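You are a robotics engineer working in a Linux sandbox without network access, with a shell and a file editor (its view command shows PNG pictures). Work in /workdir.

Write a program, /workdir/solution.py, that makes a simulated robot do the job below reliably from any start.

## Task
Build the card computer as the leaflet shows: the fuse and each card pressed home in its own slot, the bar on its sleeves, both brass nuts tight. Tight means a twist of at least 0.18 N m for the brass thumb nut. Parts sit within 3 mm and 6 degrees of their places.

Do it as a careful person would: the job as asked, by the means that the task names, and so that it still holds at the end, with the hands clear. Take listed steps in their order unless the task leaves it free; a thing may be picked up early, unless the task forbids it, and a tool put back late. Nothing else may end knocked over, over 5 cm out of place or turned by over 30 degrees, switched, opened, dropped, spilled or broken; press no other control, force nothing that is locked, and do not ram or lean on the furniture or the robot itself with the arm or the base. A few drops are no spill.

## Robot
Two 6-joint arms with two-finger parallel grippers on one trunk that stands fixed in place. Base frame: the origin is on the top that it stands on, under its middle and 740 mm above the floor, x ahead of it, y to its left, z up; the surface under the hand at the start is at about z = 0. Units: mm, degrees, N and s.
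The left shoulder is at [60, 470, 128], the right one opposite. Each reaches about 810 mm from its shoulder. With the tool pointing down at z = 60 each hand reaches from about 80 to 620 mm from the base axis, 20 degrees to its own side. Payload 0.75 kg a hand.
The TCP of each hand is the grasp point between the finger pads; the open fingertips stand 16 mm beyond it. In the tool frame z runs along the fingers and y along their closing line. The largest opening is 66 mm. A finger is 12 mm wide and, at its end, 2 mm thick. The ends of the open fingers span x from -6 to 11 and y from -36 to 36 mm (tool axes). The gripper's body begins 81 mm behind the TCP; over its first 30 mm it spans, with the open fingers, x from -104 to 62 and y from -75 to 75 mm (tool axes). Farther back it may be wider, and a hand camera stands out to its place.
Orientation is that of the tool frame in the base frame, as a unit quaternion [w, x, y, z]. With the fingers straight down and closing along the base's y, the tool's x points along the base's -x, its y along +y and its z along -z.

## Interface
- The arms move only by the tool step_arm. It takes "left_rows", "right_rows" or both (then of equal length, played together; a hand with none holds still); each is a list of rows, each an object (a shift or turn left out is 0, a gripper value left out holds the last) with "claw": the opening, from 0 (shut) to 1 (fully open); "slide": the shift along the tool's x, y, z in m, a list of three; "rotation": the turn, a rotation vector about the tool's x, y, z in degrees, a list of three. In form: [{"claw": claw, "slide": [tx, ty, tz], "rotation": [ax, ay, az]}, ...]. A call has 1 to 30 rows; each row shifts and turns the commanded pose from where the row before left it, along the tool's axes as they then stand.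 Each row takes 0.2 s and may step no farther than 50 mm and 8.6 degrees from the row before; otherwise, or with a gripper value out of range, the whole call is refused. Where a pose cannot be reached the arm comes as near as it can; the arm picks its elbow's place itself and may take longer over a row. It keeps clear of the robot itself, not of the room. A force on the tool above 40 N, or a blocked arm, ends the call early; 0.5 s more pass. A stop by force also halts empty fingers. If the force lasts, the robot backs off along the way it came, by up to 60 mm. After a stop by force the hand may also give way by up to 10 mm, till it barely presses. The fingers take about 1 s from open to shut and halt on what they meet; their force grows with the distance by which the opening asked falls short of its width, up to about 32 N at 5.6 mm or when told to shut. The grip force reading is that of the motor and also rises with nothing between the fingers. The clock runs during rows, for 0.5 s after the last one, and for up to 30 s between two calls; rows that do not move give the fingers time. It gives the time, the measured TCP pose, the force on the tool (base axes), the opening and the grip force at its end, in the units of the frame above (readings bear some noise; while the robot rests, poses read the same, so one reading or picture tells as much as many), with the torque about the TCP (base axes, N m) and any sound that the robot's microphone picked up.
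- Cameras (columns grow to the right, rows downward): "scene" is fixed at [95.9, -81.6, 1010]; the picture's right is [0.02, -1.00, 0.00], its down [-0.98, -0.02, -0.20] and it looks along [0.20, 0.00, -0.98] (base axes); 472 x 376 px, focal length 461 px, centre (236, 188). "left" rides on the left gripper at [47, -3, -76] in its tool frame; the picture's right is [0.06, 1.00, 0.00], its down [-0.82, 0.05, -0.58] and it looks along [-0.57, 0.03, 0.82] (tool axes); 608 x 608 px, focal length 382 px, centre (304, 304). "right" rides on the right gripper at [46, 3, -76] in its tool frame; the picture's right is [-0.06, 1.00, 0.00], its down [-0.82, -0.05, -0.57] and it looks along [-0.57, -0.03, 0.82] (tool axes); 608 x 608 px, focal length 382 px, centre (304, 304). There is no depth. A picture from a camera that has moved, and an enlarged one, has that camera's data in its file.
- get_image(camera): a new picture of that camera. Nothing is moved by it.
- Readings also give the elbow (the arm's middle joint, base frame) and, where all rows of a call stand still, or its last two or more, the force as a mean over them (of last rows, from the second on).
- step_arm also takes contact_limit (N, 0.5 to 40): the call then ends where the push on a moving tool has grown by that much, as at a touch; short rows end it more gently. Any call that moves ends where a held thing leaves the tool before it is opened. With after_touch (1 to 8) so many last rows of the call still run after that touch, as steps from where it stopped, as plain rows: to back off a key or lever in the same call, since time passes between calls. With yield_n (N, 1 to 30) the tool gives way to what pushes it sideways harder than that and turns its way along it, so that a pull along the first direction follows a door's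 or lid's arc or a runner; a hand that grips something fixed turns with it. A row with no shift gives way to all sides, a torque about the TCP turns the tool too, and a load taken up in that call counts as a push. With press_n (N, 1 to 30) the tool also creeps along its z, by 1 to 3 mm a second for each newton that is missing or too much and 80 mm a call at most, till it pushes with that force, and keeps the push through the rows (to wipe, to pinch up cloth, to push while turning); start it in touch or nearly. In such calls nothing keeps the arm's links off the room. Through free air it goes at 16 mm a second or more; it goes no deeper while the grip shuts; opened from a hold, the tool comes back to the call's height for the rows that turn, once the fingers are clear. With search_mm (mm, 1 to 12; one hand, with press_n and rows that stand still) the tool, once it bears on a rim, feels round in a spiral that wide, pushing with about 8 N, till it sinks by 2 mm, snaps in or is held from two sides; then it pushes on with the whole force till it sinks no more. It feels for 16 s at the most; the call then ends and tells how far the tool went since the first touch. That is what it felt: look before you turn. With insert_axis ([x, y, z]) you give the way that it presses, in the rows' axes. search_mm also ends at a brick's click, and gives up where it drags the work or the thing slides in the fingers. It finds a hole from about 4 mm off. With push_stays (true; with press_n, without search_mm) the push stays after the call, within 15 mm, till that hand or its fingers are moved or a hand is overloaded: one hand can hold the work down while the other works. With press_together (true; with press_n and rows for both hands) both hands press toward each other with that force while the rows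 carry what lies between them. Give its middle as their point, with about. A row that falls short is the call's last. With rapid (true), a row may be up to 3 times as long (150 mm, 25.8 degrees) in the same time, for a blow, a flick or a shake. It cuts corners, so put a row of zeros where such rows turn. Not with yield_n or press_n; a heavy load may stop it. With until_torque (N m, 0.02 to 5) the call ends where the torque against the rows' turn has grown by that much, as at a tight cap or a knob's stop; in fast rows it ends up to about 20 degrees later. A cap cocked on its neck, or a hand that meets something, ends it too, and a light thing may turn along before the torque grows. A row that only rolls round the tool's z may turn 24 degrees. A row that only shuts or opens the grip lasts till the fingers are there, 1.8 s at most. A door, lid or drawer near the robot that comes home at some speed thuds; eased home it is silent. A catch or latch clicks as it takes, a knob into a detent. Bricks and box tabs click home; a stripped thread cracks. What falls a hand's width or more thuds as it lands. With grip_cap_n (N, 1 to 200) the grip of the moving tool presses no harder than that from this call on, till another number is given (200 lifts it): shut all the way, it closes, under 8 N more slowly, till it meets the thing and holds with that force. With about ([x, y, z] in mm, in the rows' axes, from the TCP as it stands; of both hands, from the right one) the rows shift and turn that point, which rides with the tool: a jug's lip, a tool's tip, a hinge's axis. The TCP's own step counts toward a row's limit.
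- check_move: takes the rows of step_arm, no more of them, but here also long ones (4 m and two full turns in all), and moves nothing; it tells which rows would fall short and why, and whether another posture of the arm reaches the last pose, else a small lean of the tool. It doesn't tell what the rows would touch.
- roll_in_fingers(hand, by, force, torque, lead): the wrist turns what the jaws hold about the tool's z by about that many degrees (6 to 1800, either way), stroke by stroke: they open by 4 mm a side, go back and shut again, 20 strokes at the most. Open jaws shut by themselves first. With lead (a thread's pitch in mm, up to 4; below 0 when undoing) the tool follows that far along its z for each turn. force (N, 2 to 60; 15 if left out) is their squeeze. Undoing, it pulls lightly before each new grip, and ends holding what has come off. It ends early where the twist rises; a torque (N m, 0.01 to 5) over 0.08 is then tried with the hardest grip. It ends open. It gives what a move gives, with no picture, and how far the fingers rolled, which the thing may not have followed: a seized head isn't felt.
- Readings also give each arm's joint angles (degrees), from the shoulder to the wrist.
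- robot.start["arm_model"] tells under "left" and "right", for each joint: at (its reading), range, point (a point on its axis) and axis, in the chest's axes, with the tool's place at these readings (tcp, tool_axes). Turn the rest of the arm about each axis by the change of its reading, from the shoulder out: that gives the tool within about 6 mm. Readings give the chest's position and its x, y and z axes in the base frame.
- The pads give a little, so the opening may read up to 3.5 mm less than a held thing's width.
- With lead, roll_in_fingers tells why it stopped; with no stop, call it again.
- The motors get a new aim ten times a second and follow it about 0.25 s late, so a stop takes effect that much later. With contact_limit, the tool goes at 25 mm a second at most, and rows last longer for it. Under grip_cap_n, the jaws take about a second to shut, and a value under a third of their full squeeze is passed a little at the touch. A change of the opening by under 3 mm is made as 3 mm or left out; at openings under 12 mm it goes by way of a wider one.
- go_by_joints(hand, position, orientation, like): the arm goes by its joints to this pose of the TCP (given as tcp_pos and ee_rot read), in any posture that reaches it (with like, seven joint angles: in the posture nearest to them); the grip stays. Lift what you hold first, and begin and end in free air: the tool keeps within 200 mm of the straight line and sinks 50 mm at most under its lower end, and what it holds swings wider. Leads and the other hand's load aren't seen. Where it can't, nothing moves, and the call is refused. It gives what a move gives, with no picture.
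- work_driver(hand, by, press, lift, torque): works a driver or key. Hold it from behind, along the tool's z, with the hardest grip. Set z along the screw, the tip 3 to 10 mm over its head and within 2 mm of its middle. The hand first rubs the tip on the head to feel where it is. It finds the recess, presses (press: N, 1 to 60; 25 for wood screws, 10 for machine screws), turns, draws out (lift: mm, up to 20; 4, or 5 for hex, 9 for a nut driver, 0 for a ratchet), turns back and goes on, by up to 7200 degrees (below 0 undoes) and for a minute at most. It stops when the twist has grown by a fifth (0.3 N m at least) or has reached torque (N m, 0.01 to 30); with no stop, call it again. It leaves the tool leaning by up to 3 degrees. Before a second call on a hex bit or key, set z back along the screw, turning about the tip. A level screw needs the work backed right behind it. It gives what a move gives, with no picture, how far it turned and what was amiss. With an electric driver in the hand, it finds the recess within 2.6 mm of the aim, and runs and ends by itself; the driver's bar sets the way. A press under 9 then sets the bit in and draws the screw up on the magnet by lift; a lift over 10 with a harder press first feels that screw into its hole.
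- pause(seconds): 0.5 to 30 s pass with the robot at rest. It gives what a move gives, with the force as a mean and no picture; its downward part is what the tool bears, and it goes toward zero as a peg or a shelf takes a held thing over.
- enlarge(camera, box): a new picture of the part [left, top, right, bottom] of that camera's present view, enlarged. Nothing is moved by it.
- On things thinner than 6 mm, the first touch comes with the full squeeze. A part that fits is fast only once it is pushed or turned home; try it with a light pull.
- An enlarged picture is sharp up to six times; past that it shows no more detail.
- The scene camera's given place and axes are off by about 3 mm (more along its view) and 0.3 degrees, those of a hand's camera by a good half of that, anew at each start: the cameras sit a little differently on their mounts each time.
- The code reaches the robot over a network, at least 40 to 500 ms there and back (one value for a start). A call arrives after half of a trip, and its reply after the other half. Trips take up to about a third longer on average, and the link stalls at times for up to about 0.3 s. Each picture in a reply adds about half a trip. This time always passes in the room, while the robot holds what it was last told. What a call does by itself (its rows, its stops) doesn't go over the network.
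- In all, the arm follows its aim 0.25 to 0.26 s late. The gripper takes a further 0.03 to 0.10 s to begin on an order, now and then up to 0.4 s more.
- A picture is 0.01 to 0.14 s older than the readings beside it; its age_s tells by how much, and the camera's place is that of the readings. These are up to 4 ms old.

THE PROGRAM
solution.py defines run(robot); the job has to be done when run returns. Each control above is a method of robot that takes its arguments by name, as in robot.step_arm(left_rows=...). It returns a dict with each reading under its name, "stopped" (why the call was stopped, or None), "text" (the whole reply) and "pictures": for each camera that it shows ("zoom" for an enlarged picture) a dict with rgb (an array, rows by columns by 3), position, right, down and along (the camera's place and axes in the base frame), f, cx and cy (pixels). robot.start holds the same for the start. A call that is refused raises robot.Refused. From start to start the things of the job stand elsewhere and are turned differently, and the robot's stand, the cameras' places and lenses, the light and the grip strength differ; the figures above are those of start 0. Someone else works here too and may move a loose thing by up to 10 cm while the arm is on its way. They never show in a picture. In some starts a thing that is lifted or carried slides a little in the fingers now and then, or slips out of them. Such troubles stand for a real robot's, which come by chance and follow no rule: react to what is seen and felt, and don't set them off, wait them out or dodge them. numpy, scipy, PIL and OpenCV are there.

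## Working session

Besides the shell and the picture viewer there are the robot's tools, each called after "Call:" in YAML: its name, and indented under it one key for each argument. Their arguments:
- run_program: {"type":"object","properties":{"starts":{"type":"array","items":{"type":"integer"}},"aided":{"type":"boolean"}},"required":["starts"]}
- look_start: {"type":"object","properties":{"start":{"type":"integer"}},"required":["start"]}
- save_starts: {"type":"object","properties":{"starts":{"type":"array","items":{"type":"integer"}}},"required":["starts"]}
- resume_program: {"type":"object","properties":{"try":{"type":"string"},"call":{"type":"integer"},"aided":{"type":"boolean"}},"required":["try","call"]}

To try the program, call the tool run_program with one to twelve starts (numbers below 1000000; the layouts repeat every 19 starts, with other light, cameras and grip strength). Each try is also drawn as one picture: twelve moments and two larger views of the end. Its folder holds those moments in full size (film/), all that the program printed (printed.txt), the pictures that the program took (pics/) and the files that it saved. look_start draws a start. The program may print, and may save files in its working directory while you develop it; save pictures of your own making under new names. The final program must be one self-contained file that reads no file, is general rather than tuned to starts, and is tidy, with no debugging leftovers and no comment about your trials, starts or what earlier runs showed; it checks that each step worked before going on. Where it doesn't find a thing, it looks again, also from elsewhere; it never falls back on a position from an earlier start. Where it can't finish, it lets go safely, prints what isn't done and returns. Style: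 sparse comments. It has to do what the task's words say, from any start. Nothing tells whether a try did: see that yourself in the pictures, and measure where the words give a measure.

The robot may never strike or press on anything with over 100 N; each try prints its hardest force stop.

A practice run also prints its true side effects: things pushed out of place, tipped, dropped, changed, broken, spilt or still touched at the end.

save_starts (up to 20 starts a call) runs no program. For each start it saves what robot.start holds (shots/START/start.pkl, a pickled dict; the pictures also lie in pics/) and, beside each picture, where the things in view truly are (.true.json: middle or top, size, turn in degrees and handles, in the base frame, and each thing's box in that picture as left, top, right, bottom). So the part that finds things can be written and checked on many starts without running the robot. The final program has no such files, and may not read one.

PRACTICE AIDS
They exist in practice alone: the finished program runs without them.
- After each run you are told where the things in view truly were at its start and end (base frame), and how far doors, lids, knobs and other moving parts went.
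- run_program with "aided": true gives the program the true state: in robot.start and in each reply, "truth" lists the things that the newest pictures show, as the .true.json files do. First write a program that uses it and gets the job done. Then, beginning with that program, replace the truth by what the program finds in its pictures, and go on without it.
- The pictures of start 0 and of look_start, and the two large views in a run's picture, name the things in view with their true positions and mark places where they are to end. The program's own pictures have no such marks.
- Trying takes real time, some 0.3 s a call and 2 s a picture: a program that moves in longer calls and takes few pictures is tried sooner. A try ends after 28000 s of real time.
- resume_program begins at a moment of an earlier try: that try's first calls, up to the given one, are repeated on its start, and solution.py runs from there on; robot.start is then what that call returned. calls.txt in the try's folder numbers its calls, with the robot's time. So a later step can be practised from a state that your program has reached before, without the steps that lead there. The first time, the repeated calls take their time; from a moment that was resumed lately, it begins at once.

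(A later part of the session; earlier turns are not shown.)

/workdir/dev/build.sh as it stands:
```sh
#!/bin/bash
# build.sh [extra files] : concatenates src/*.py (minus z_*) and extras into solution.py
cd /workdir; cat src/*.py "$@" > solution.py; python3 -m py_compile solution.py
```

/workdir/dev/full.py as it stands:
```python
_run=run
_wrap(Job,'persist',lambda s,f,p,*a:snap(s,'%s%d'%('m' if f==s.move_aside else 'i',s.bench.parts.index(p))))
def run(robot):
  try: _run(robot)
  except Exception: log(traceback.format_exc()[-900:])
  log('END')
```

```bash
cd /workdir; dev/build.sh dev/trace.py dev/full.py; wc -l solution.py; sed -n 90,130p dev/trace.py; cat dev/sm.sh
```

```text
2020 solution.py
    if qa is not None and qr is not None: print(_N['calls'],int(s.side=='left'),int(bool(r)),*np.r_[qa,qr,s.value('wrist_force'),s.value('wrist_torque'),vec(s.tool())[:3]].round(3),file=_J,flush=True)
_wrap(Arm,'play',None,_rec)
def _l0(s,*a,**k): _N['l0']=s.tool(); _N['c0']=_N['calls']
_wrap(Arm,'lift',_l0,lambda s,r,*a,**k:log('  lift',_N['calls']-_N['c0'],gap(_N['l0'],s.tool())))
_wrap(Arm,'roll',None,lambda s,r,to,*a,**k:log('  roll %.0f>%.1f'%(to,s.joints()[5]),vec(s.tool())[:3],'F',np.array(s.value('wrist_force')),'T %.2f'%s.value('wrist_torque')[2],s.width()))
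def renew(job):
    old=job.bench.parts; job.bench.parts=Bench().parts; job.bench.board=Bench().board
    for p,o in zip(job.bench.parts,old): p.pose=o.pose; p.done=getattr(o,'done',False); p.held=o.held; p.plan=getattr(o,'plan',None); p.moves=o.moves; p.failed=[]
    job.surveys=getattr(job,'surveys',1)
    for a in job.arms: a.anchor=None; a.settled,a.slack,a.lag=getattr(a,'settled',np.zeros(6)),getattr(a,'slack',np.zeros(6)),getattr(a,'lag',np.zeros(6))
def snap(job,name):
    r=job.link.robot; job.link.robot=None; pickle.dump((job,dict(calls=_N['calls'])),open(f'job_{name}.pkl','wb')); job.link.robot=r; log('SNAP',name)
def unsnap(robot,path):
    job,n=pickle.load(open('/workdir/runs/'+path,'rb')); job.link.robot=robot; renew(job); job.link.state.update({k:v for k,v in robot.start.items() if k!='pictures'}); _N['calls']=n['calls']; return job
import sys,types
_M=types.ModuleType(__name__); _M.__dict__.update(globals())
_dump=pickle.dump; _load=pickle.load
class _P:
    @staticmethod
    def dump(o,f): sys.modules[__name__]=_M; _dump(o,f)
    @staticmethod
    def load(f): sys.modules[__name__]=_M; return _load(f)
pickle=_P
#!/bin/bash
# sm.sh run : compact summary per start
for d in /workdir/runs/$1_start*; do echo "== ${d##*start} $(tail -1 $d/log.txt | cut -c1-14)"; sed 's/  */ /g; s/\[ /[/g' $d/log.txt | awk '
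/FETCH/{printf "%s%s:", (n++?" | ":""), substr($4,1,3); m="f"}
/INSERT/{m="i"} /PRESS/{m="p"} /SET DOWN/{m="s"; printf " set"} /SCREW/{m="w"; printf " screw"}
/ lower /&&(m=="i"||m=="p"){for(i=1;i<=NF;i++) if($i=="left") printf " %s%s", m, (m=="p"?$(i+1)-4:$(i+1))}
/ home False/{printf " NOTHOME"} /pressed False/{printf " NOTPRESSED"}
/TROUBLE/{s=$0; sub(/.*TROUBLE in [a-z_]* /,"",s); printf " !%s%s", $1, substr(s,1,45)}
/STOP/&&!/torque grew/{printf " STOP%s", $1} /TEXT/{printf " TEXT%s", $1} /Error/{printf " %s",$0}
END{print ""}'; done
```

Call:
run_program:
  starts: [119,100,81,138,157,137,140,144,124,126]

```text
start 119: the program ran to its end; ended at 1816 s after 1145 calls; force stops 0; side effects: none; picture: runs/057_start119/film.png
truly, at the start (base frame, mm): holding bar middle [188.0, -288.0, 18.0], turned -97.0 degrees; spacer sleeve middle [346.0, 113.0, 46.0], turned 89.0 degrees; spacer sleeve middle [345.0, 67.0, 46.0], turned 89.0 degrees; processor card middle [212.0, 14.0, 44.0], turned -88.0 degrees; memory card middle [116.0, 10.0, 44.0], turned -88.0 degrees; program card middle [276.0, 16.0, 44.0], turned -88.0 degrees; video card middle [148.0, 12.0, 44.0], turned -88.0 degrees; sound card middle [244.0, 15.0, 44.0], turned -88.0 degrees; serial card middle [180.0, 13.0, 44.0], turned -88.0 degrees; green blade fuse middle [195.0, 113.0, 4.0], turned 162.0 degrees; brass thumb nut middle [15.0, -331.0, 7.0], turned -169.0 degrees; black thumb nut middle [235.0, 205.0, 79.0], turned -90.0 degrees; pink peg holder middle [345.0, 63.0, 13.0], turned -91.0 degrees; pink card holder middle [197.0, 13.0, 18.0], turned -88.0 degrees; computer leaflet middle [521.0, -206.0, 133.0], turned -100.0 degrees; pink bar rest middle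 [188.0, -288.0, 7.0], turned -97.0 degrees
truly, at the end (base frame, mm): holding bar middle [240.0, -147.0, 94.0], turned -90.0 degrees; spacer sleeve middle [128.0, -147.0, 50.0], turned 49.0 degrees; spacer sleeve middle [352.0, -147.0, 50.0], turned 22.0 degrees; processor card middle [160.0, -148.0, 52.0], turned -90.0 degrees; memory card middle [192.0, -148.0, 52.0], turned -90.0 degrees; program card middle [224.0, -147.0, 52.0], turned -90.0 degrees; video card middle [256.0, -147.0, 52.0], turned -90.0 degrees; sound card middle [288.0, -147.0, 52.0], turned -90.0 degrees; serial card middle [320.0, -147.0, 52.0], turned -90.0 degrees; green blade fuse middle [128.0, -189.0, 31.0], turned 90.0 degrees; brass thumb nut middle [352.0, -147.0, 105.0], turned 81.0 degrees; brass thumb nut middle [128.0, -147.0, 105.0], turned -135.0 degrees; power supply cover middle [235.0, 263.0, 53.0], turned -90.0 degrees; black thumb nut middle [235.0, 205.0, 79.0], turned -90.0 degrees; power supply chassis middle [235.0, 263.0, 42.0], turned -90.0 degrees; pink bar rest middle [188.0, -288.0, 7.0], turned -97.0 degrees
Trouble: the nut is not where it was.
The computer is built.

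start 100: the program ran to its end; ended at 1981 s after 1129 calls; force stops 0; side effects: none; picture: runs/057_start100/film.png
truly, at the start (base frame, mm): holding bar middle [188.0, -288.0, 18.0], turned -97.0 degrees; spacer sleeve middle [346.0, 113.0, 46.0], turned 89.0 degrees; spacer sleeve middle [345.0, 67.0, 46.0], turned 89.0 degrees; processor card middle [212.0, 14.0, 44.0], turned -88.0 degrees; memory card middle [116.0, 10.0, 44.0], turned -88.0 degrees; program card middle [276.0, 16.0, 44.0], turned -88.0 degrees; video card middle [148.0, 12.0, 44.0], turned -88.0 degrees; sound card middle [244.0, 15.0, 44.0], turned -88.0 degrees; serial card middle [180.0, 13.0, 44.0], turned -88.0 degrees; green blade fuse middle [195.0, 113.0, 4.0], turned 162.0 degrees; brass thumb nut middle [15.0, -331.0, 7.0], turned -169.0 degrees; brass thumb nut middle [84.0, -167.0, 7.0], turned -34.0 degrees; computer leaflet middle [521.0, -206.0, 133.0], turned -100.0 degrees; pink peg holder middle [345.0, 63.0, 13.0], turned -91.0 degrees; black thumb nut middle [235.0, 205.0, 79.0], turned -90.0 degrees; pink card holder middle [197.0, 13.0, 18.0], turned -88.0 degrees
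truly, at the end (base frame, mm): holding bar middle [240.0, -148.0, 94.0], turned -90.0 degrees; spacer sleeve middle [128.0, -148.0, 50.0], turned 29.0 degrees; spacer sleeve middle [352.0, -147.0, 50.0], turned -22.0 degrees; processor card middle [160.0, -148.0, 52.0], turned -90.0 degrees; memory card middle [192.0, -148.0, 52.0], turned -90.0 degrees; program card middle [224.0, -147.0, 52.0], turned -90.0 degrees; video card middle [256.0, -148.0, 52.0], turned -90.0 degrees; sound card middle [288.0, -148.0, 52.0], turned -90.0 degrees; serial card middle [320.0, -148.0, 52.0], turned -90.0 degrees; green blade fuse middle [128.0, -189.0, 31.0], turned 90.0 degrees; brass thumb nut middle [128.0, -147.0, 105.0], turned 134.0 degrees; brass thumb nut middle [352.0, -147.0, 105.0], turned 133.0 degrees; black thumb nut middle [235.0, 321.0, 79.0], turned -90.0 degrees; burnt regulator module middle [190.0, 413.0, 29.0], turned -90.0 degrees; power supply cover middle [235.0, 263.0, 53.0], turned -90.0 degrees; pink module holder middle [185.0, 416.0, 11.0], turned -90.0 degrees
Trouble: the fuse is not where it was.
The computer is built.

start 81: the program ran to its end; ended at 2359 s after 1165 calls; force stops 0; side effects: none; picture: runs/057_start81/film.png
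truly, at the start (base frame, mm): holding bar middle [188.0, -288.0, 18.0], turned -97.0 degrees; spacer sleeve middle [346.0, 112.0, 46.0], turned 89.0 degrees; spacer sleeve middle [345.0, 66.0, 46.0], turned 89.0 degrees; processor card middle [212.0, 14.0, 44.0], turned -88.0 degrees; memory card middle [116.0, 10.0, 44.0], turned -88.0 degrees; program card middle [276.0, 16.0, 44.0], turned -88.0 degrees; video card middle [148.0, 11.0, 44.0], turned -88.0 degrees; sound card middle [244.0, 15.0, 44.0], turned -88.0 degrees; serial card middle [180.0, 13.0, 44.0], turned -88.0 degrees; brass thumb nut middle [15.0, -331.0, 7.0], turned -169.0 degrees; brass thumb nut middle [84.0, -167.0, 7.0], turned -34.0 degrees; pink peg holder middle [345.0, 62.0, 13.0], turned -91.0 degrees; black thumb nut middle [235.0, 205.0, 79.0], turned -90.0 degrees; pink card holder middle [197.0, 13.0, 18.0], turned -88.0 degrees; power supply cover middle [235.0, 263.0, 53.0], turned -90.0 degrees; pink bar rest middle [188.0, -288.0, 7.0], turned -97.0 degrees
truly, at the end (base frame, mm): holding bar middle [240.0, -147.0, 94.0], turned -90.0 degrees; spacer sleeve middle [128.0, -148.0, 50.0], turned 28.0 degrees; spacer sleeve middle [352.0, -147.0, 50.0], turned 43.0 degrees; processor card middle [160.0, -148.0, 52.0], turned -90.0 degrees; memory card middle [192.0, -147.0, 52.0], turned -90.0 degrees; program card middle [224.0, -147.0, 52.0], turned -90.0 degrees; video card middle [256.0, -147.0, 52.0], turned -90.0 degrees; sound card middle [288.0, -147.0, 52.0], turned -90.0 degrees; serial card middle [320.0, -148.0, 52.0], turned -90.0 degrees; green blade fuse middle [128.0, -190.0, 31.0], turned 90.0 degrees; brass thumb nut middle [128.0, -148.0, 105.0],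 turned 117.0 degrees; brass thumb nut middle [352.0, -148.0, 105.0], turned -175.0 degrees; black thumb nut middle [235.0, 321.0, 79.0], turned -90.0 degrees; burnt regulator module middle [190.0, 412.0, 29.0], turned -90.0 degrees; power supply cover middle [235.0, 263.0, 53.0], turned -90.0 degrees; pink module holder middle [185.0, 415.0, 11.0], turned -90.0 degrees
The computer is built.

start 138: the program ran to its end; ended at 1901 s after 1097 calls; force stops 0; side effects: none; picture: runs/057_start138/film.png
truly, at the start (base frame, mm): holding bar middle [188.0, -288.0, 18.0], turned -97.0 degrees; spacer sleeve middle [346.0, 112.0, 46.0], turned 89.0 degrees; spacer sleeve middle [345.0, 66.0, 46.0], turned 89.0 degrees; processor card middle [212.0, 14.0, 44.0], turned -88.0 degrees; memory card middle [116.0, 10.0, 44.0], turned -88.0 degrees; program card middle [276.0, 16.0, 44.0], turned -88.0 degrees; video card middle [148.0, 11.0, 44.0], turned -88.0 degrees; sound card middle [244.0, 15.0, 44.0], turned -88.0 degrees; serial card middle [180.0, 13.0, 44.0], turned -88.0 degrees; green blade fuse middle [195.0, 113.0, 4.0], turned 161.0 degrees; brass thumb nut middle [15.0, -331.0, 7.0], turned -169.0 degrees; brass thumb nut middle [84.0, -167.0, 7.0], turned -34.0 degrees; computer leaflet middle [521.0, -206.0, 133.0], turned -100.0 degrees; power supply leaflet middle [514.0, 312.0, 133.0], turned -90.0 degrees; red scrap tray middle [305.0, 432.0, 14.0], turned -90.0 degrees; black thumb nut middle [235.0, 321.0, 79.0], turned -90.0 degrees
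truly, at the end (base frame, mm): holding bar middle [239.0, -148.0, 94.0], turned -90.0 degrees; spacer sleeve middle [128.0, -148.0, 50.0], turned 28.0 degrees; spacer sleeve middle [352.0, -147.0, 50.0], turned 42.0 degrees; processor card middle [160.0, -148.0, 52.0], turned -90.0 degrees; memory card middle [192.0, -148.0, 52.0], turned -90.0 degrees; program card middle [224.0, -148.0, 52.0], turned -90.0 degrees; video card middle [256.0, -148.0, 52.0], turned -90.0 degrees; sound card middle [288.0, -147.0, 52.0], turned -90.0 degrees; serial card middle [320.0, -148.0, 52.0], turned -90.0 degrees; green blade fuse middle [128.0, -190.0, 31.0], turned 90.0 degrees; brass thumb nut middle [352.0, -147.0, 105.0], turned 106.0 degrees; brass thumb nut middle [128.0, -147.0, 105.0], turned -156.0 degrees; black thumb nut middle [235.0, 321.0, 79.0], turned -90.0 degrees; burnt regulator module middle [190.0, 412.0, 29.0], turned -90.0 degrees; power supply cover middle [235.0, 263.0, 53.0], turned -90.0 degrees; black thumb nut middle [235.0, 205.0, 79.0], turned -90.0 degrees
The computer is built.

start 157: the program ran to its end; ended at 2144 s after 1284 calls; force stops 0; side effects: none; picture: runs/057_start157/film.png
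truly, at the start (base frame, mm): holding bar middle [188.0, -288.0, 18.0], turned -97.0 degrees; spacer sleeve middle [346.0, 112.0, 46.0], turned 89.0 degrees; spacer sleeve middle [345.0, 66.0, 46.0], turned 89.0 degrees; processor card middle [212.0, 14.0, 44.0], turned -88.0 degrees; memory card middle [116.0, 10.0, 44.0], turned -88.0 degrees; program card middle [276.0, 16.0, 44.0], turned -88.0 degrees; video card middle [148.0, 11.0, 44.0], turned -88.0 degrees; sound card middle [244.0, 15.0, 44.0], turned -88.0 degrees; serial card middle [180.0, 13.0, 44.0], turned -88.0 degrees; green blade fuse middle [195.0, 113.0, 4.0], turned 161.0 degrees; brass thumb nut middle [15.0, -331.0, 7.0], turned -169.0 degrees; brass thumb nut middle [84.0, -167.0, 7.0], turned -34.0 degrees; computer leaflet middle [521.0, -206.0, 133.0], turned -100.0 degrees; pink peg holder middle [345.0, 62.0, 13.0], turned -91.0 degrees; black thumb nut middle [235.0, 205.0, 79.0], turned -90.0 degrees; pink card holder middle [197.0, 13.0, 18.0], turned -88.0 degrees
truly, at the end (base frame, mm): holding bar middle [240.0, -148.0, 94.0], turned -90.0 degrees; spacer sleeve middle [128.0, -148.0, 50.0], turned 48.0 degrees; spacer sleeve middle [351.0, -148.0, 50.0], turned 43.0 degrees; processor card middle [160.0, -148.0, 52.0], turned -90.0 degrees; memory card middle [192.0, -148.0, 52.0], turned -90.0 degrees; program card middle [224.0, -148.0, 52.0], turned -90.0 degrees; video card middle [256.0, -147.0, 52.0], turned -90.0 degrees; sound card middle [288.0, -147.0, 52.0], turned -90.0 degrees; serial card middle [320.0, -148.0, 52.0], turned -90.0 degrees; green blade fuse middle [128.0, -189.0, 31.0], turned 90.0 degrees; brass thumb nut middle [128.0, -148.0, 105.0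], turned 116.0 degrees; brass thumb nut middle [352.0, -148.0, 105.0], turned -154.0 degrees; black thumb nut middle [235.0, 321.0, 79.0], turned -90.0 degrees; burnt regulator module middle [190.0, 412.0, 29.0], turned -90.0 degrees; power supply cover middle [235.0, 263.0, 53.0], turned -90.0 degrees; pink module holder middle [185.0, 415.0, 11.0], turned -90.0 degrees
The computer is built.

start 137: the program ran to its end; ended at 1877 s after 1008 calls; force stops 0; side effects: none; picture: runs/057_start137/film.png
truly, at the start (base frame, mm): holding bar middle [291.0, -296.0, 18.0], turned -93.0 degrees; spacer sleeve middle [399.0, 64.0, 46.0], turned 92.0 degrees; spacer sleeve middle [401.0, 18.0, 46.0], turned 92.0 degrees; processor card middle [286.0, 27.0, 44.0], turned -90.0 degrees; memory card middle [190.0, 26.0, 44.0], turned -90.0 degrees; program card middle [350.0, 27.0, 44.0], turned -90.0 degrees; video card middle [222.0, 26.0, 44.0], turned -90.0 degrees; sound card middle [318.0, 27.0, 44.0], turned -90.0 degrees; serial card middle [254.0, 27.0, 44.0], turned -90.0 degrees; green blade fuse middle [96.0, -46.0, 4.0], turned 127.0 degrees; brass thumb nut middle [82.0, -187.0, 7.0], turned -146.0 degrees; brass thumb nut middle [141.0, -370.0, 7.0], turned 73.0 degrees; black thumb nut middle [285.0, 321.0, 79.0], turned -90.0 degrees; red scrap tray middle [355.0, 433.0, 14.0], turned -90.0 degrees; pink bar rest middle [291.0, -296.0, 7.0], turned -93.0 degrees; power supply leaflet middle [564.0, 313.0, 133.0], turned -90.0 degrees
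truly, at the end (base frame, mm): holding bar middle [290.0, -148.0, 94.0], turned -90.0 degrees; spacer sleeve middle [178.0, -148.0, 50.0], turned 97.0 degrees; spacer sleeve middle [402.0, -147.0, 50.0], turned 19.0 degrees; processor card middle [210.0, -148.0, 52.0], turned -90.0 degrees; memory card middle [242.0, -147.0, 52.0], turned -90.0 degrees; program card middle [274.0, -148.0, 52.0], turned -90.0 degrees; video card middle [306.0, -147.0, 52.0], turned -90.0 degrees; sound card middle [338.0, -148.0, 52.0], turned -90.0 degrees; serial card middle [370.0, -147.0, 52.0], turned -90.0 degrees; green blade fuse middle [178.0, -189.0, 30.0], turned 90.0 degrees; brass thumb nut middle [402.0, -147.0, 105.0], turned 160.0 degrees; brass thumb nut middle [178.0, -147.0, 105.0], turned 15.0 degrees; black thumb nut middle [285.0, 321.0, 79.0], turned -90.0 degrees; power supply cover middle [285.0, 263.0, 53.0], turned -90.0 degrees; black thumb nut middle [285.0, 205.0, 79.0], turned -90.0 degrees; power supply chassis middle [285.0, 263.0, 42.0], turned -90.0 degrees
The computer is built.

start 140: the program ran to its end; ended at 1670 s after 1053 calls; force stops 0; side effects: none; picture: runs/057_start140/film.png
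truly, at the start (base frame, mm): holding bar middle [352.0, -353.0, 18.0], turned -97.0 degrees; spacer sleeve middle [376.0, 30.0, 46.0], turned 112.0 degrees; spacer sleeve middle [393.0, -12.0, 46.0], turned 112.0 degrees; processor card middle [231.0, -32.0, 44.0], turned -86.0 degrees; memory card middle [135.0, -39.0, 44.0], turned -86.0 degrees; program card middle [294.0, -28.0, 44.0], turned -86.0 degrees; video card middle [167.0, -37.0, 44.0], turned -86.0 degrees; sound card middle [263.0, -30.0, 44.0], turned -86.0 degrees; serial card middle [199.0, -35.0, 44.0], turned -86.0 degrees; green blade fuse middle [542.0, -29.0, 4.0], turned -160.0 degrees; brass thumb nut middle [128.0, -186.0, 7.0], turned 82.0 degrees; brass thumb nut middle [133.0, -353.0, 7.0], turned 138.0 degrees; black thumb nut middle [335.0, 155.0, 79.0], turned -90.0 degrees; pink bar rest middle [352.0, -353.0, 7.0], turned -97.0 degrees; pink card holder middle [216.0, -33.0, 18.0], turned -86.0 degrees; pink peg holder middle [395.0, -16.0, 13.0], turned -68.0 degrees
truly, at the end (base frame, mm): holding bar middle [340.0, -197.0, 94.0], turned -90.0 degrees; spacer sleeve middle [228.0, -198.0, 50.0], turned 127.0 degrees; spacer sleeve middle [452.0, -198.0, 50.0], turned 84.0 degrees; processor card middle [260.0, -198.0, 52.0], turned -90.0 degrees; memory card middle [292.0, -198.0, 52.0], turned -90.0 degrees; program card middle [324.0, -197.0, 52.0], turned -90.0 degrees; video card middle [356.0, -197.0, 52.0], turned -90.0 degrees; sound card middle [388.0, -197.0, 52.0], turned -90.0 degrees; serial card middle [420.0, -198.0, 52.0], turned -90.0 degrees; green blade fuse middle [228.0, -240.0, 30.0], turned 90.0 degrees; brass thumb nut middle [452.0, -197.0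, 105.0], turned -35.0 degrees; brass thumb nut middle [228.0, -197.0, 105.0], turned 106.0 degrees; black thumb nut middle [335.0, 271.0, 79.0], turned -90.0 degrees; power supply cover middle [335.0, 213.0, 53.0], turned -90.0 degrees; pink bar rest middle [352.0, -353.0, 7.0], turned -97.0 degrees; black thumb nut middle [335.0, 155.0, 79.0], turned -90.0 degrees
Trouble: the nut is not where it was.
The computer is built.

start 144: the program ran to its end; ended at 1702 s after 954 calls; force stops 0; side effects: none; picture: runs/057_start144/film.png
truly, at the start (base frame, mm): holding bar middle [290.0, -322.0, 18.0], turned -90.0 degrees; spacer sleeve middle [356.0, 22.0, 46.0], turned 109.0 degrees; spacer sleeve middle [371.0, -21.0, 46.0], turned 109.0 degrees; processor card middle [221.0, 3.0, 44.0], turned -104.0 degrees; memory card middle [127.0, 26.0, 44.0], turned -104.0 degrees; program card middle [283.0, -12.0, 44.0], turned -104.0 degrees; video card middle [159.0, 18.0, 44.0], turned -104.0 degrees; sound card middle [252.0, -4.0, 44.0], turned -104.0 degrees; serial card middle [190.0, 11.0, 44.0], turned -104.0 degrees; green blade fuse middle [396.0, -376.0, 4.0], turned 21.0 degrees; brass thumb nut middle [101.0, -283.0, 7.0], turned -16.0 degrees; brass thumb nut middle [137.0, -189.0, 7.0], turned 24.0 degrees; burnt regulator module middle [240.0, 363.0, 29.0], turned -90.0 degrees; black thumb nut middle [285.0, 271.0, 79.0], turned -90.0 degrees; red scrap tray middle [355.0, 383.0, 14.0], turned -90.0 degrees; pink module holder middle [235.0, 366.0, 11.0], turned -90.0 degrees
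truly, at the end (base frame, mm): holding bar middle [291.0, -197.0, 94.0], turned -90.0 degrees; spacer sleeve middle [178.0, -197.0, 50.0], turned 141.0 degrees; spacer sleeve middle [402.0, -197.0, 50.0], turned -40.0 degrees; processor card middle [210.0, -198.0, 52.0], turned -90.0 degrees; memory card middle [242.0, -198.0, 52.0], turned -90.0 degrees; program card middle [274.0, -197.0, 52.0], turned -90.0 degrees; video card middle [306.0, -198.0, 52.0], turned -90.0 degrees; sound card middle [338.0, -197.0, 52.0], turned -90.0 degrees; serial card middle [370.0, -197.0, 52.0], turned -90.0 degrees; green blade fuse middle [178.0, -239.0, 30.0], turned 90.0 degrees; brass thumb nut middle [178.0, -197.0, 105.0], turned -78.0 degrees; brass thumb nut middle [402.0, -197.0, 105.0], turned -18.0 degrees; power supply cover middle [285.0, 213.0, 53.0], turned -90.0 degrees; pink bar rest middle [290.0, -322.0, 7.0], turned -90.0 degrees; power supply leaflet middle [564.0, 263.0, 133.0], turned -90.0 degrees
The computer is built.

start 124: the program ran to its end; ended at 1773 s after 1049 calls; force stops 0; side effects: none; picture: runs/057_start124/film.png
truly, at the start (base frame, mm): holding bar middle [329.0, -235.0, 18.0], turned -94.0 degrees; spacer sleeve middle [459.0, 109.0, 46.0], turned 89.0 degrees; spacer sleeve middle [458.0, 63.0, 46.0], turned 89.0 degrees; processor card middle [331.0, 70.0, 44.0], turned -92.0 degrees; memory card middle [235.0, 72.0, 44.0], turned -92.0 degrees; program card middle [395.0, 68.0, 44.0], turned -92.0 degrees; video card middle [267.0, 71.0, 44.0], turned -92.0 degrees; sound card middle [363.0, 69.0, 44.0], turned -92.0 degrees; serial card middle [299.0, 71.0, 44.0], turned -92.0 degrees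; green blade fuse middle [225.0, -29.0, 9.0], turned 179.0 degrees; brass thumb nut middle [57.0, -169.0, 7.0], turned 167.0 degrees; brass thumb nut middle [167.0, -14.0, 7.0], turned -84.0 degrees; black thumb nut middle [335.0, 255.0, 79.0], turned -90.0 degrees; pink card holder middle [316.0, 70.0, 18.0], turned -92.0 degrees; pink bar rest middle [329.0, -235.0, 7.0], turned -94.0 degrees; power supply cover middle [335.0, 313.0, 53.0], turned -90.0 degrees
truly, at the end (base frame, mm): holding bar middle [341.0, -97.0, 94.0], turned -90.0 degrees; spacer sleeve middle [228.0, -97.0, 50.0], turned 19.0 degrees; spacer sleeve middle [452.0, -97.0, 50.0], turned 173.0 degrees; processor card middle [260.0, -98.0, 52.0], turned -90.0 degrees; memory card middle [292.0, -98.0, 52.0], turned -90.0 degrees; program card middle [324.0, -97.0, 52.0], turned -90.0 degrees; video card middle [356.0, -98.0, 52.0], turned -90.0 degrees; sound card middle [388.0, -98.0, 52.0], turned -90.0 degrees; serial card middle [420.0, -97.0, 52.0], turned -90.0 degrees; green blade fuse middle [228.0, -140.0, 30.0], turned 90.0 degrees; brass thumb nut middle [452.0, -98.0, 105.0], turned 86.0 degrees; brass thumb nut middle [228.0, -98.0, 105.0], turned -111.0 degrees; black thumb nut middle [335.0, 371.0, 79.0], turned -90.0 degrees; burnt regulator module middle [290.0, 462.0, 29.0], turned -90.0 degrees; power supply cover middle [335.0, 313.0, 53.0], turned -90.0 degrees; black thumb nut middle [335.0, 255.0, 79.0], turned -90.0 degrees
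The computer is built.

start 126: the program ran to its end; ended at 2138 s after 1152 calls; force stops 0; side effects: none; picture: runs/057_start126/film.png
truly, at the start (base frame, mm): holding bar middle [254.0, -222.0, 18.0], turned -98.0 degrees; spacer sleeve middle [456.0, 122.0, 46.0], turned 104.0 degrees; spacer sleeve middle [467.0, 77.0, 46.0], turned 104.0 degrees; processor card middle [313.0, 95.0, 44.0], turned -88.0 degrees; memory card middle [217.0, 91.0, 44.0], turned -88.0 degrees; program card middle [377.0, 97.0, 44.0], turned -88.0 degrees; video card middle [249.0, 92.0, 44.0], turned -88.0 degrees; sound card middle [345.0, 96.0, 44.0], turned -88.0 degrees; serial card middle [281.0, 93.0, 44.0], turned -88.0 degrees; green blade fuse middle [174.0, -10.0, 4.0], turned 96.0 degrees; brass thumb nut middle [262.0, -11.0, 7.0], turned 139.0 degrees; brass thumb nut middle [162.0, -306.0, 7.0], turned -153.0 degrees; pink bar rest middle [254.0, -222.0, 7.0], turned -98.0 degrees; black thumb nut middle [335.0, 255.0, 79.0], turned -90.0 degrees; pink card holder middle [298.0, 94.0, 18.0], turned -88.0 degrees; power supply cover middle [335.0, 313.0, 53.0], turned -90.0 degrees
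truly, at the end (base frame, mm): holding bar middle [341.0, -97.0, 94.0], turned -90.0 degrees; spacer sleeve middle [228.0, -97.0, 50.0], turned 41.0 degrees; spacer sleeve middle [453.0, -97.0, 50.0], turned 176.0 degrees; processor card middle [260.0, -97.0, 52.0], turned -90.0 degrees; memory card middle [292.0, -98.0, 52.0], turned -90.0 degrees; program card middle [324.0, -97.0, 52.0], turned -90.0 degrees; video card middle [356.0, -98.0, 52.0], turned -90.0 degrees; sound card middle [388.0, -97.0, 52.0], turned -90.0 degrees; serial card middle [420.0, -97.0, 52.0], turned -90.0 degrees; green blade fuse middle [228.0, -139.0, 30.0], turned 90.0 degrees; brass thumb nut middle [228.0, -97.0, 105.0], turned 101.0 degrees; brass thumb nut middle [452.0, -97.0, 105.0], turned 18.0 degrees; black thumb nut middle [335.0, 371.0, 79.0], turned -90.0 degrees; burnt regulator module middle [290.0, 463.0, 29.0], turned -90.0 degrees; power supply cover middle [335.0, 313.0, 53.0], turned -90.0 degrees; black thumb nut middle [335.0, 255.0, 79.0], turned -90.0 degrees
Trouble: the spot for the nut is not free.
The computer is built.
```

```bash
cd /workdir; dev/sm.sh 057 | cut -c1-420; grep -n -B16 -A26 'TROUBLE' runs/057_start126/log.txt | cut -c1-210; for s in 119 140; do grep -B4 -A12 'TROUBLE' runs/057_start$s/log.txt | cut -c1-200; done
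```

```text
== 100 [1129 1981s] E
vid: i-0.5 p-0.6 | sou: i-0.2 p-0.4 | ser: i0.3 p-0.3 | pro: i-0.0 p-0.6 | mem: i-0.3 p-0.5 | pro: i-0.2 p-0.5 | fus: ![496the fuse is not where it was | fus: set | fus: i-0.4 p-0.8 | sle: i0.3 | sle: i0.1 | bar: i5.8 i0.1 | nut: set | nut: i5.2 screw | nut: set | nut: i5.4 screw
== 119 [1145 1816s] E
vid: i0.1 p0.4 | sou: i-0.0 p0.1 | ser: i0.2 p0.3 | pro: i0.3 p0 | mem: i11.4 i0.1 p0.3 | pro: i0.0 p0.1 | fus: set | fus: i0.0 p-0.4 | sle: i0.2 | sle: i0.5 | bar: i-0.4 | nut: set | nut: i5.0 screw | nut: ![1007the nut is not where it was | nut: i5.3 screw
== 124 [1049 1773s] E
fus: set | vid: i-0.0 p-0.6 | sou: i0.1 p-1.1 | ser: i-0.0 p-0.9 | pro: i-0.1 p-0.7 | mem: i-0.3 p-0.8 | pro: i0.6 p-0.4 | fus: i-0.8 p-1.2 | sle: i0.3 | sle: i0.4 | bar: i-0.0 | nut: i5.3 screw | nut: i5.1 screw
== 126 [1152 2138s] E
nut: set STOP[54 ![54the spot for the nut is not free | nut: set | vid: i-0.3 p-0.7 | sou: i-0.4 p-1.2 | ser: i-0.2 p-1 | pro: i24.6 i0.5 p-0.7 | mem: i0.3 p-0.5 | pro: i0.7 p-0.5 | fus: set | fus: i-0.2 p-1.1 | sle: i-0.1 | sle: i0.7 | bar: i-0.1 | nut: i6.2 screw | nut: i5.1 screw
== 137 [1008 1876s] E
vid: i-0.0 p0.1 | sou: i0.2 p-0.1 | ser: i-0.1 p-0.2 | pro: i0.3 p-0.2 | mem: i-0.6 p-0.1 | pro: i0.1 p-0.3 | fus: set | fus: i0.4 p-0.6 | sle: i0.2 | sle: i-0.1 | bar: i-0.5 | nut: i4.9 screw | nut: set | nut: i5.1 screw
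== 138 [1097 1901s] E
vid: i-0.2 p0.2 | sou: i-0.3 p0.1 | ser: i-0.2 p0.2 | pro: i0.3 p-0.2 | mem: i0.0 p0.1 | pro: i-0.1 p-0.2 | fus: set | fus: i0.4 p-0.4 | sle: i0.3 | sle: i0.3 | bar: i5.7 i-0.3 | nut: set | nut: i5.0 screw | nut: set | nut: i5.1 screw
== 140 [1053 1670s] E
vid: i0.4 p0 | sou: i0.4 p-0.2 | ser: i-0.3 p0.2 | pro: i0.1 p0.2 | mem: i-0.2 p0.1 | pro: i0.1 p0.1 | fus: set | fus: i0.0 p-0.3 | sle: i-0.2 | sle: i0.5 | bar: i0.2 | nut: ![810the nut is not where it was | nut: i5.3 screw | nut: i5.3 screw
== 144 [954 1702s] EN
vid: i0.3 p0.1 | sou: i-0.1 p-0.1 | ser: i-1.0 p-0.5 | pro: i-0.6 p-0.4 | mem: i-0.7 p-0.4 | pro: i-0.4 p-0.4 | fus: i0.4 p-0.5 | sle: i0.1 | sle: i0.1 | bar: i-0.1 | nut: set | nut: i5.0 screw | nut: i4.2 screw
== 157 [1284 2144s] E
vid: i0.4 p0.2 | sou: i5.0 p5.6 NOTPRESSED p5.6 NOTPRESSED | sou: i0.1 p0.3 | ser: i0.0 p0 | pro: i-0.1 p-0.3 | mem: i11.6 i10.7 i10.5 i10.3 i-0.3 p-0.2 | pro: i-0.3 p-0.1 | fus: set | fus: i0.2 p-0.6 | sle: i0.1 | sle: i-0.1 | bar: i5.9 i0.5 | nut: set | nut: i5.2 screw | nut: set | nut: i5.1 screw
== 81 [1165 2359s] E
vid: i-0.0 p-0.1 | sou: i17.9 i17.8 i0.5 p-0.3 | ser: i-0.2 p0 | pro: i0.1 p-0.4 | mem: i-0.3 p-0.5 | pro: i4.6 p5.2 NOTPRESSED p-0.2 | fus: set | fus: i0.1 p-0.9 | sle: i-0.2 | sle: i0.2 | bar: i0.4 | nut: set | nut: i4.3 screw | nut: set | nut: i4.2 screw
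14-[28 61s]   found vid[-92 188  73] sou[  3 194  73] ser[-61 191  73] pro[-29 193  73] mem[-124  189   74] pro[ 35 193  73] fus[-160   89    3] sle[116 220  46] sle[128 175  46] bar[ -87 -125   19] nut[-178 -2
15-[28 61s] SNAP m11
16-[28 61s] FETCH nut
17-[28 61s]  plan nut 2.16 right False pick [ 65.1  35.3  77.1   2.8  67.7 -22.7] lean 0 put [ 13.8  15.4 111.7   2.6  53.4   1. ] lean 0 [  82.1 -274.7    0.     0.     0.   -75. ]
18-[31 79s]   travel miss [ 0.   0.3 10.4]
19-[32 79s]   confirm True 0.95 moved [ 0.5  0.3 -0.1 -0.2 -0.4  0. ] at [-78.4  87.1  -0.5  -0.2  -0.3   0. ]
20-[35 86s]   settle True 3 [ 1.  -0.6 -0.2 -0.   0.1 -0.1]
21-[36 86s]   confirm True 0.95 moved [ 0.1  0.  -0.2 -0.2 -0.5  0. ] at [-78.3  87.1  -0.7  -0.4  -0.9   0. ]
22-[43 96s]   lower 6 [-0.5  1.9  0.4  0.2  0.   0.1] left -0.4 F 38/2 35/1 30/2 22/2 20/2 18/2 [-0.6 -0.9]
23-[44 98s]   claw 0 22.60 29.80
24-[48 104s]   lift 4 [-1.7 -1.1 15.8 -0.9  0.2 -0.1]
25-[48 104s] SET DOWN nut [  82.1 -274.7    0.     0.     0.   -75. ]
26-[51 112s]   inspect f001 0.79 78 1 held moved [-1.8 -0.5 -0.2 -0.7  0.2  0.2] at [  86.1 -272.6   31.9    1.4    0.5  -74.9]
27-[53 117s]   settle True 2 [ 0.8  0.3 -0.8 -0.1 -0.1 -0.2]
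28-[54 117s]    STOP stopped in row 1 (right hand): the held thing left the tool; the commanded pose is now the measured one
29-[54 117s]   lower 1 [  0.8   1.3 -17.4   0.   -0.1  -0.1] left 17.8 F 29/2 [0.4 0.1]
30:[54 117s] TROUBLE in set_down the spot for the nut is not free
31-[54 117s] LET GO nut False
32-[59 124s]   lift 4 [ 0.5  0.4 31.3 -0.3  0.  -0.3]
33-[59 124s] SURVEY
34-[89 182s]   search video card True [-90.5 190.1   5.8  -0.1  -2.    3.3]
35-[89 182s]   search sound card True [ 13.1 189.2   6.7  -0.1  -0.6   1.9]
36-[89 182s]   search serial card True [-59.  190.1   5.1  -0.   -1.2   2.5]
37-[89 182s]   search processor card True [-26.2 192.6   5.6  -0.1  -1.8   2.2]
38-[89 182s]   search memory card True [-122.   187.9    5.6   -0.1   -2.2    2.3]
39-[89 182s]   search program card True [ 38.9 194.9   5.9   0.3  -2.6   2.6]
40-[89 182s]   search fuse True [-169.9   87.     4.1   -4.9   89.9    5.1]
41-[89 182s]   search sleeve True [126.1 173.6   5.7  -0.   -0.1   0. ]
42-[89 182s]   search sleeve True [116.2 220.9   5.6   0.   -0.   -0. ]
43-[89 182s]   search bar True [ -86.  -124.3   13.9    0.     0.    -8. ]
44-[89 182s]   search nut True [-177.7 -208.3   -0.7    2.    -0.4   -0. ]
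45-[89 182s]   search nut True [  94.4 -263.8   -2.     0.6    0.9   -0. ]
46-[89 182s]   hunt nut 11s new (array([-178., -209.,    9.]), 2)
47-[89 182s]   hunt nut 11s kept (array([  95., -264.,    7.]), 1)
48-[89 182s]   found vid[-93 190  73] sou[ 12 189  74] ser[-60 190  72] pro[-28 193  73] mem[-125  188   73] pro[ 36 195  73] fus[-160   88    4] sle[126 174  46] sle[116 221  46] bar[ -86 -124   18] nut[-178 -
49-[89 182s] FETCH nut
50-[89 182s]  plan nut 0.21 right False pick [ 14.6  18.5 107.4   3.6  55.6 -28.8] lean 1 put [ 15.6   9.  121.7   2.7  50.1   2.7] lean 0 [  36.9 -276.4    0.     0.     0.   -30. ]
51-[92 218s]   locate right False [ 0.  0.  0.  0.  0. -0.]
52-[92 218s]   confirm True 0.97 moved [-0.3 -1.   0.3 -0.7 -2.4 -0. ] at [  94.1 -264.9   -1.8   -0.1   -1.5   -0. ]
53-[94 223s]   settle True 2 [-0.7 -0.4  0.4  0.1 -0.1 -0.4]
54-[95 223s]   locate right False [-0.  0.  0.  0.  0.  0.]
55-[95 223s]   confirm True 0.97 moved [-1.1 -0.4  1.8  1.6  0.6  0. ] at [  93.  -265.2    0.     1.5   -0.9    0. ]
56-[102 233s]   lower 6 [-0.1  0.8 -0.1  0.3  0.2 -0.2] left 0.1 F 37/2 34/3 29/2 23/2 22/2 19/4 [1.3 1. ]
[1001 1534s] FETCH nut
[1001 1534s]  plan nut 1.74 right False pick [106.4  17.6 119.6 -36.   69.6 -34.1] lean 37 put [ 33.8  15.1 124.2  -9.5  79.3  -3. ] lean 37 [  -0.4 -235.4    0.    -0.    -0.  -120. ]
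[1007 1552s]   search nut True [-194.8   23.    -1.1   -0.2   -0.1   -0. ]
[1007 1552s]   confirm True 0.88 moved [-38.8  43.1  -1.1  -0.3  -0.1   0. ] at [-194.8   23.    -1.1   -0.2   -0.1   -0. ]
[1007 1552s] TROUBLE in fetch the nut is not where it was
[1007 1552s] LET GO nut False
[1012 1558s]   lift 4 [-0.3  0.9 30.4 -1.   0.1  0.5]
[1012 1558s] SURVEY
[1014 1566s]   travel miss [-9.4  2.6  3.6]
[1042 1610s]   search nut True [-195.    23.3   -0.5    0.1   -0.1   -0. ]
[1042 1610s]   found nut[-195   23    8]
[1042 1610s] FETCH nut
[1042 1610s]  plan nut 2.40 right True pick [ 92.3  11.4 118.4  -2.2  52.1 -53.4] lean 0 put [ 77.8  -0.9 112.6  -2.   70.2   7. ] lean 0 
[1047 1627s]   locate right False [ 0.  0. -0. -0. -0. -0.]
[1047 1627s]   confirm True 0.94 moved [ 0.3 -0.6  0.5 -0.1 -0.3 -0. ] at [-194.8   22.7    0.     0.1   -0.4   -0. ]
[1049 1632s]   settle True 2 [-0.3 -0.4  1.5  0.1 -0.   0.4]
[1050 1632s]   locate right False [ 0.  0. -0. -0. -0. -0.]
[804 1187s]  plan nut 11.25 right False pick [ 65.2   5.7 138.9  -3.2  72.5  -6.1] lean 37 put [ 97.2  13.4 126.7 -20.   72.8 -24.5] lean 37 [-233.1  -45.2    0.     0.     0.    60. ]
[810 1205s]   locate right False [ 0.  0. -0.  0.  0.  0.]
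[810 1205s]   search nut True [-239.2 -102.4   -1.1    0.1    0.5   -0. ]
[810 1205s]   confirm True 0.79 moved [-32.3  52.8  -0.7   0.    0.5   0. ] at [-239.2 -102.4   -1.1    0.1    0.5   -0. ]
[810 1205s] TROUBLE in fetch the nut is not where it was
[810 1205s] LET GO nut False
[815 1212s]   lift 4 [-0.2  1.1 31.8 -0.4 -0.2 -0.3]
[815 1212s] SURVEY
[845 1262s]   search nut True [-211.7   11.8   -0.4    0.1    0.1    0. ]
[845 1262s]   search nut True [-241.3  -98.4   -0.8   -0.1    0.1   -0. ]
[845 1262s]   found nut[-212   12    9] nut[-241  -98    8]
[845 1262s] FETCH nut
[845 1262s]  plan nut 0.32 right True pick [ 75.6   2.4 130.8   2.3  47.1 -44.2] lean 0 put [33.8 25.5 75.   2.6 80.   3.9] lean 0 
[848 1272s]   confirm True 0.92 moved [ 0.2 -0.1 -0.3  0.1 -0.2 -0. ] at [-211.5   11.7   -0.7    0.2   -0.1   -0. ]
[850 1277s]   settle True 2 [ 0.9  0.9  0.4  0.2  0.2 -0.3]
[851 1277s]   locate right False [ 0.  0. -0.  0. -0.  0.]
[851 1277s]   confirm True 0.90 moved [ 0.2 -0.1  0.3  0.2 -0.4 -0. ] at [-211.3   11.6   -0.4    0.3   -0.5   -0. ]
```

```bash
cd /workdir; awk '/FETCH memory/{p=1} /FETCH program/{p=0} p' runs/057_start157/log.txt | cut -c1-230 | grep -vE 'SNAP|locate|lift'; echo; awk '/FETCH memory/{p=1} /FETCH program/{p=0} p' runs/057_start119/log.txt | cut -c1-230 | grep -E 'plan|lower|wiggle'; echo;  awk '/FETCH sound/{p=1} /FETCH serial/{p=0} p' runs/057_start157/log.txt | cut -c1-230 | grep -E 'plan|lower|wiggle|inspect'
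```

```text
[431 702s] FETCH memory card
[431 702s]  plan memory card 6.88 right True pick [ 82.1  12.7 107.4   4.9  32.  -11.5] lean 30 put [ 58.8  -8.8 133.   26.7  34.9 -48. ] lean 30 
[436 712s]   confirm True 0.83 moved [-0.   0.2 -2.9 -0.1 -0.3 -0.2] at [-122.9  157.5    2.9   -0.1   -2.5    2.1]
[438 718s]   settle True 2 [-0.5 -0.1  0.5 -0.1 -0.1  0. ]
[439 718s]   confirm True 0.73 moved [ 0.1 -0.6  1.2  0.1 -0.4 -0.4] at [-122.8  156.9    4.1   -0.    -2.9    1.7]
[446 728s]   lower 6 [ 0.3 -0.4  0.2  0.2 -0.  -0. ] left -0.2 F 100/3 96/2 92/3 88/2 84/3 81/2 [1.  0.1]
[447 729s]   claw 0 10.80 33.10
[453 738s] INSERT memory card
[456 748s]   watch True [-46.8 211.4 247.8]
[459 748s]   inspect f011 0.62 169 2 held moved [ 1.8 -0.1 -1.2  0.3 -6.3  0.4] at [-48.1   4.8  74.    5.8  -0.4  -0. ]
[461 755s]   settle True 2 [ 0.3  0.4  0.1 -0.1 -0.1  0.1]
[464 755s]   inspect f012 0.62 176 2 held moved [ 0.7  0.1  0.5  0.3 11.3 -0. ] at [-48.1 -13.9  56.7 -11.2  -0.3  -0.2]
[466 761s]   settle True 2 [-0.1 -0.3 -2.6 -0.2  0.4 -0.1]
[469 761s]   inspect f013 0.66 173 2 held moved [ 0.4  0.  -0.7  0.1 -1.   0. ] at [-47.7   0.8  58.1   1.3  -0.5  -0. ]
[470 765s]   settle True 1 [-0.4 -0.2 -0.  -0.1 -0.1 -0.2]
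[473 765s]   inspect f014 0.68 181 2 held moved [-0.4 -0.1  0.7  0.1  0.4 -0.3] at [-47.2   0.4  55.   -0.3  -0.2   0.4]
[483 782s]   wiggle 2.00 [-47.7  -3.4 107.8] [-0.2 -6.1  9.5]
[485 786s]   wiggle 2.00 [-47.2  -4.2 106. ] [ -1.1 -10.4  13.8]
[487 790s]   wiggle 2.00 [-46.7  -4.6 105.6] [ -1.5 -13.2  14.1]
[488 792s]   wiggle 3.00 [-46.6  -4.9 104.9] [ -0.2 -11.6  13.3]
[495 801s]   lower 22 [ -2.    7.1 -11.6   0.5   0.6   0.1] left 11.6 F 111/13 108/10 108/13 106/14 106/18 106/14 105/13 104/25 104/16 103/24 102/23 102/29 102/29 102/13 [ -0.6 -21. ]
[503 808s]   inspect f015 0.64 152 2 held moved [-4.  -0.1  1.6 -0.8 -2.2  1.2] at [-49.7  -0.2  61.6   1.8   1.4   0. ]
[504 812s]   settle True 1 [ 0.7  0.2 -0.7  0.   0.1  0.1]
[507 812s]   inspect f016 0.60 188 2 held moved [ 0.3  0.3  0.4  0.3 -0.6  0. ] at [-48.7   0.5  55.5   0.6  -0.4  -0.2]
[518 828s]   lower 11 [ -0.2   2.2 -10.6  -0.1   0.    0.5] left 10.7 F 127/2 123/2 121/2 118/2 115/3 108/2 105/17 103/7 101/12 101/25 101/11 [ -0.8 -12.1]
[525 835s]   inspect f017 0.59 183 2 held moved [ 0.7 -0.2  0.1  0.3 -3.8 -0.1] at [-49.3   1.9  59.5   3.4  -0.1   0.6]
[527 841s]   settle True 2 [ 0.5 -0.   0.9 -0.   0.1 -0.1]
[529 841s]   inspect f018 0.65 192 2 held moved [ 0.5 -0.  -0.2  0.2 -1.  -0.2] at [-46.9   0.7  54.4   1.   -0.3   0.2]
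[541 858s]   lower 12 [  0.3   2.7 -10.4   0.2   0.1   0.3] left 10.5 F 129/2 126/3 123/0 121/1 119/3 117/2 109/2 106/17 104/10 102/12 101/28 101/15 [  0.  -13.6]
[549 866s]   inspect f019 0.59 179 2 held moved [-3.6  0.  -1.2 -0.3 -4.3 -0.2] at [-48.6   5.3  61.7   3.5   0.1   0.9]
[551 872s]   settle True 2 [-0.2 -0.2 -1.3 -0.1 -0.  -0.1]
[553 872s]   inspect f020 0.57 186 2 held moved [ 0.1 -0.  -0.1  0.1 -0.7 -0.2] at [-48.8   0.9  56.7   0.8  -0.2   0.2]
[565 889s]   lower 12 [ -1.4   2.9 -10.3   0.4   0.1   0.2] left 10.3 F 128/2 124/2 122/2 119/3 115/2 109/3 105/11 103/6 101/9 99/14 99/24 99/14 [-0.8 -9.6]
[572 896s]   inspect f021 0.50 179 2 held moved [-1.6 -0.1 -0.4 -0.1 -5.9 -0.3] at [-49.1   5.4  59.8   4.8   0.3   0.5]
[575 904s]   settle True 3 [ 0.6 -0.   0.1  0.   0.1  0.1]
[577 904s]   inspect f022 0.46 179 2 held moved [ 6.6  0.1  4.6 -0.1 -2.9 -0.1] at [-48.7  -0.6  49.1   2.9  -0.    0. ]
[579 910s]   settle True 2 [ 0.2  0.4  1.5  0.2  0.1 -0.1]
[581 910s]   inspect f023 0.66 201 2 held moved [  1.   -0.1  -3.6  -0.1 -13.5  -0.3] at [-48.2  15.5  58.1  13.3   0.1   0.4]
[584 918s]   settle True 3 [ 0.   0.1  0.8  0.1 -0.  -0.2]
[587 918s]   inspect f024 0.63 197 2 held moved [ 0.1  0.1 -0.   0.3  1.7  0.1] at [-47.9  -1.   54.7  -1.8  -0.2   0.1]
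[601 938s]   lower 14 [-0.3 -1.1  0.3 -0.5  0.2 -0. ] left -0.3 F 127/4 124/1 123/2 120/2 118/2 113/2 108/2 101/3 95/3 93/6 93/11 93/15 91/14 91/3 [-0.2  4. ]
[606 946s] PRESS memory card
[610 950s]   claw 0 0.00 25.80
[611 952s]   settle True 1 [-0.2  0.1 -1.4 -0.2 -0.1 -0.4]
[621 965s]   lower 10 [-0.7 -0.4 -3.8 -0.1  0.2 -0.1] left 3.8 F 118/2 114/3 110/8 110/14 110/14 108/15 106/15 106/17 105/28 105/10 [0.7 1.6]
[626 973s]   pressed True

[340 526s]  plan memory card 6.84 right True pick [ 82.   12.9 107.3   5.3  32.3 -12.1] lean 30 put [ 58.8  -8.6 132.9  26.5  35.2 -47.9] lean 30 
[356 552s]   lower 6 [ 0.7 -0.6  0.  -0.   0.   0.3] left -0.0 F 102/2 100/3 95/2 88/3 83/2 81/3 [0.2 0.4]
[394 600s]   lower 15 [ -1.2  -3.6 -11.4  -0.6   0.2   0.4] left 11.4 F 125/3 122/3 121/2 118/2 113/7 110/5 105/7 103/9 102/16 103/20 103/22 103/23 102/31 102/8 [ 0.5 -0.7]
[426 636s]   lower 16 [-0.5  0.2 -0.  -0.1  0.   0.2] left 0.1 F 119/2 118/2 117/2 115/3 112/3 106/3 99/3 93/8 92/10 91/13 91/13 90/15 87/20 87/9 [1.2 1.3]
[448 666s]   lower 11 [-0.8  0.6 -4.4  0.5 -0.1  0. ] left 4.3 F 117/3 111/3 106/3 106/8 106/12 106/17 106/16 106/25 106/26 106/29 106/0 [-1.1 -2. ]

[104 183s]  plan sound card 9.21 right True pick [ 70.8  36.2  63.9  -5.3  80.5 -17.2] lean 3 put [ 55.2  13.   99.7  -2.1  69.  -30.5] lean 0 
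[120 211s]   lower 7 [ 0.   0.2  0.5 -0.  -0.   0.1] left -0.5 F 102/3 99/3 97/2 92/2 87/2 84/3 83/2 [2. 3.]
[133 233s]   inspect f003 0.84 257 2 held moved [ 0.2 -0.   0.  -0.4 -0.  -0. ] at [46.5 -0.8 69.5 -0.6  0.9  0. ]
[138 239s]   inspect f004 0.85 267 2 held moved [ 0.1  0.   0.3  0.  -0.   0.1] at [47.8  0.6 58.2  0.5 -0.4 -0.2]
[147 253s]   wiggle 2.00 [ 48.1  -0.3 114.5] [-1.1 -3.3  7.1]
[155 264s]   lower 17 [-0.4  3.  -5.   0.3  0.1  0.3] left 5.0 F 122/3 121/2 118/5 117/14 117/12 115/7 113/3 105/4 97/4 95/18 95/20 95/20 95/24 95/6 [ 1.2 -4.3]
[175 291s]   lower 10 [-0.3 -0.2 -9.6 -0.1 -0.  -0.1] left 9.6 F 117/3 112/2 111/15 111/14 111/18 111/21 111/24 111/27 111/30 111/7 [0.8 1.1]
[193 316s]   lower 9 [-1.  -0.  -9.6 -0.1  0.2  0.1] left 9.6 F 117/2 112/3 111/17 111/16 111/18 111/20 111/25 111/30 111/8 [1.  1.7]
[198 324s]  plan sound card 0.36 right True pick [ 58.   18.3  91.4  -7.6  80.6 -26.2] lean 10 put [ 58.   18.7  92.   -7.6  79.7 -26.1] lean 10 
[214 351s]   lower 7 [ 0.6  0.6  0.6  0.2 -0.1  0. ] left -0.6 F 115/2 109/3 105/3 101/2 98/1 96/2 95/1 [0.3 0.8]
[227 369s]   inspect f005 0.88 265 2 held moved [ 0.7  0.  -0.   0.1 -2.   0.2] at [47.7  2.2 71.5  1.7  0.   0.2]
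[231 372s]   inspect f006 0.93 248 2 held moved [ 0.5 -0.1  0.3  0.   0.1  0. ] at [47.8  0.1 54.9  0.2  0.   0.1]
[247 394s]   lower 16 [-0.2  0.7  0.1  0.2 -0.1  0.3] left 0.1 F 121/2 120/1 119/2 118/7 113/1 106/3 100/4 95/12 95/11 94/12 93/16 93/17 89/20 89/8 [ 1.7 -0.2]
[269 425s]   lower 11 [-0.1  0.4 -4.3 -0.1  0.2 -0.1] left 4.3 F 120/3 114/2 111/3 107/3 105/16 105/17 105/20 105/20 106/25 106/31 106/9 [1.8 2.1]
```

```bash
cd /workdir; for r in 044 052 053; do dev/sm.sh $r | awk '/^==/{s=$2;next} {n=split($0,a," \\| "); for(i=1;i<=6&&i<=n;i++) if (a[i] ~ /i[0-9.-]+ i|NOTP|i[2-9]\.|i[1-3][0-9]/) print s, s%19, a[i]}'; done
```

```text
77 1 sou: i6.8 i0.5 p-0.4
77 1 pro: i18.4 i0.1 p-0.4
79 3 sou: i5.0 p-0.6
81 5 mem: i23.0 i-0.3 p-0.3
81 5 pro: i18.5 i0.1 p-0.2
82 6 mem: i5.7 p-0.3
84 8 pro: i11.9 i0.4 p-0.3
98 3 sou: i6.0 p0.1
98 3 pro: i27.5 i-0.2 p0.2
100 5 mem: i26.6 i0.4 p-0.5
103 8 ser: i4.9 p5.2 NOTPRESSED p4.8 NOTPRESSED
```

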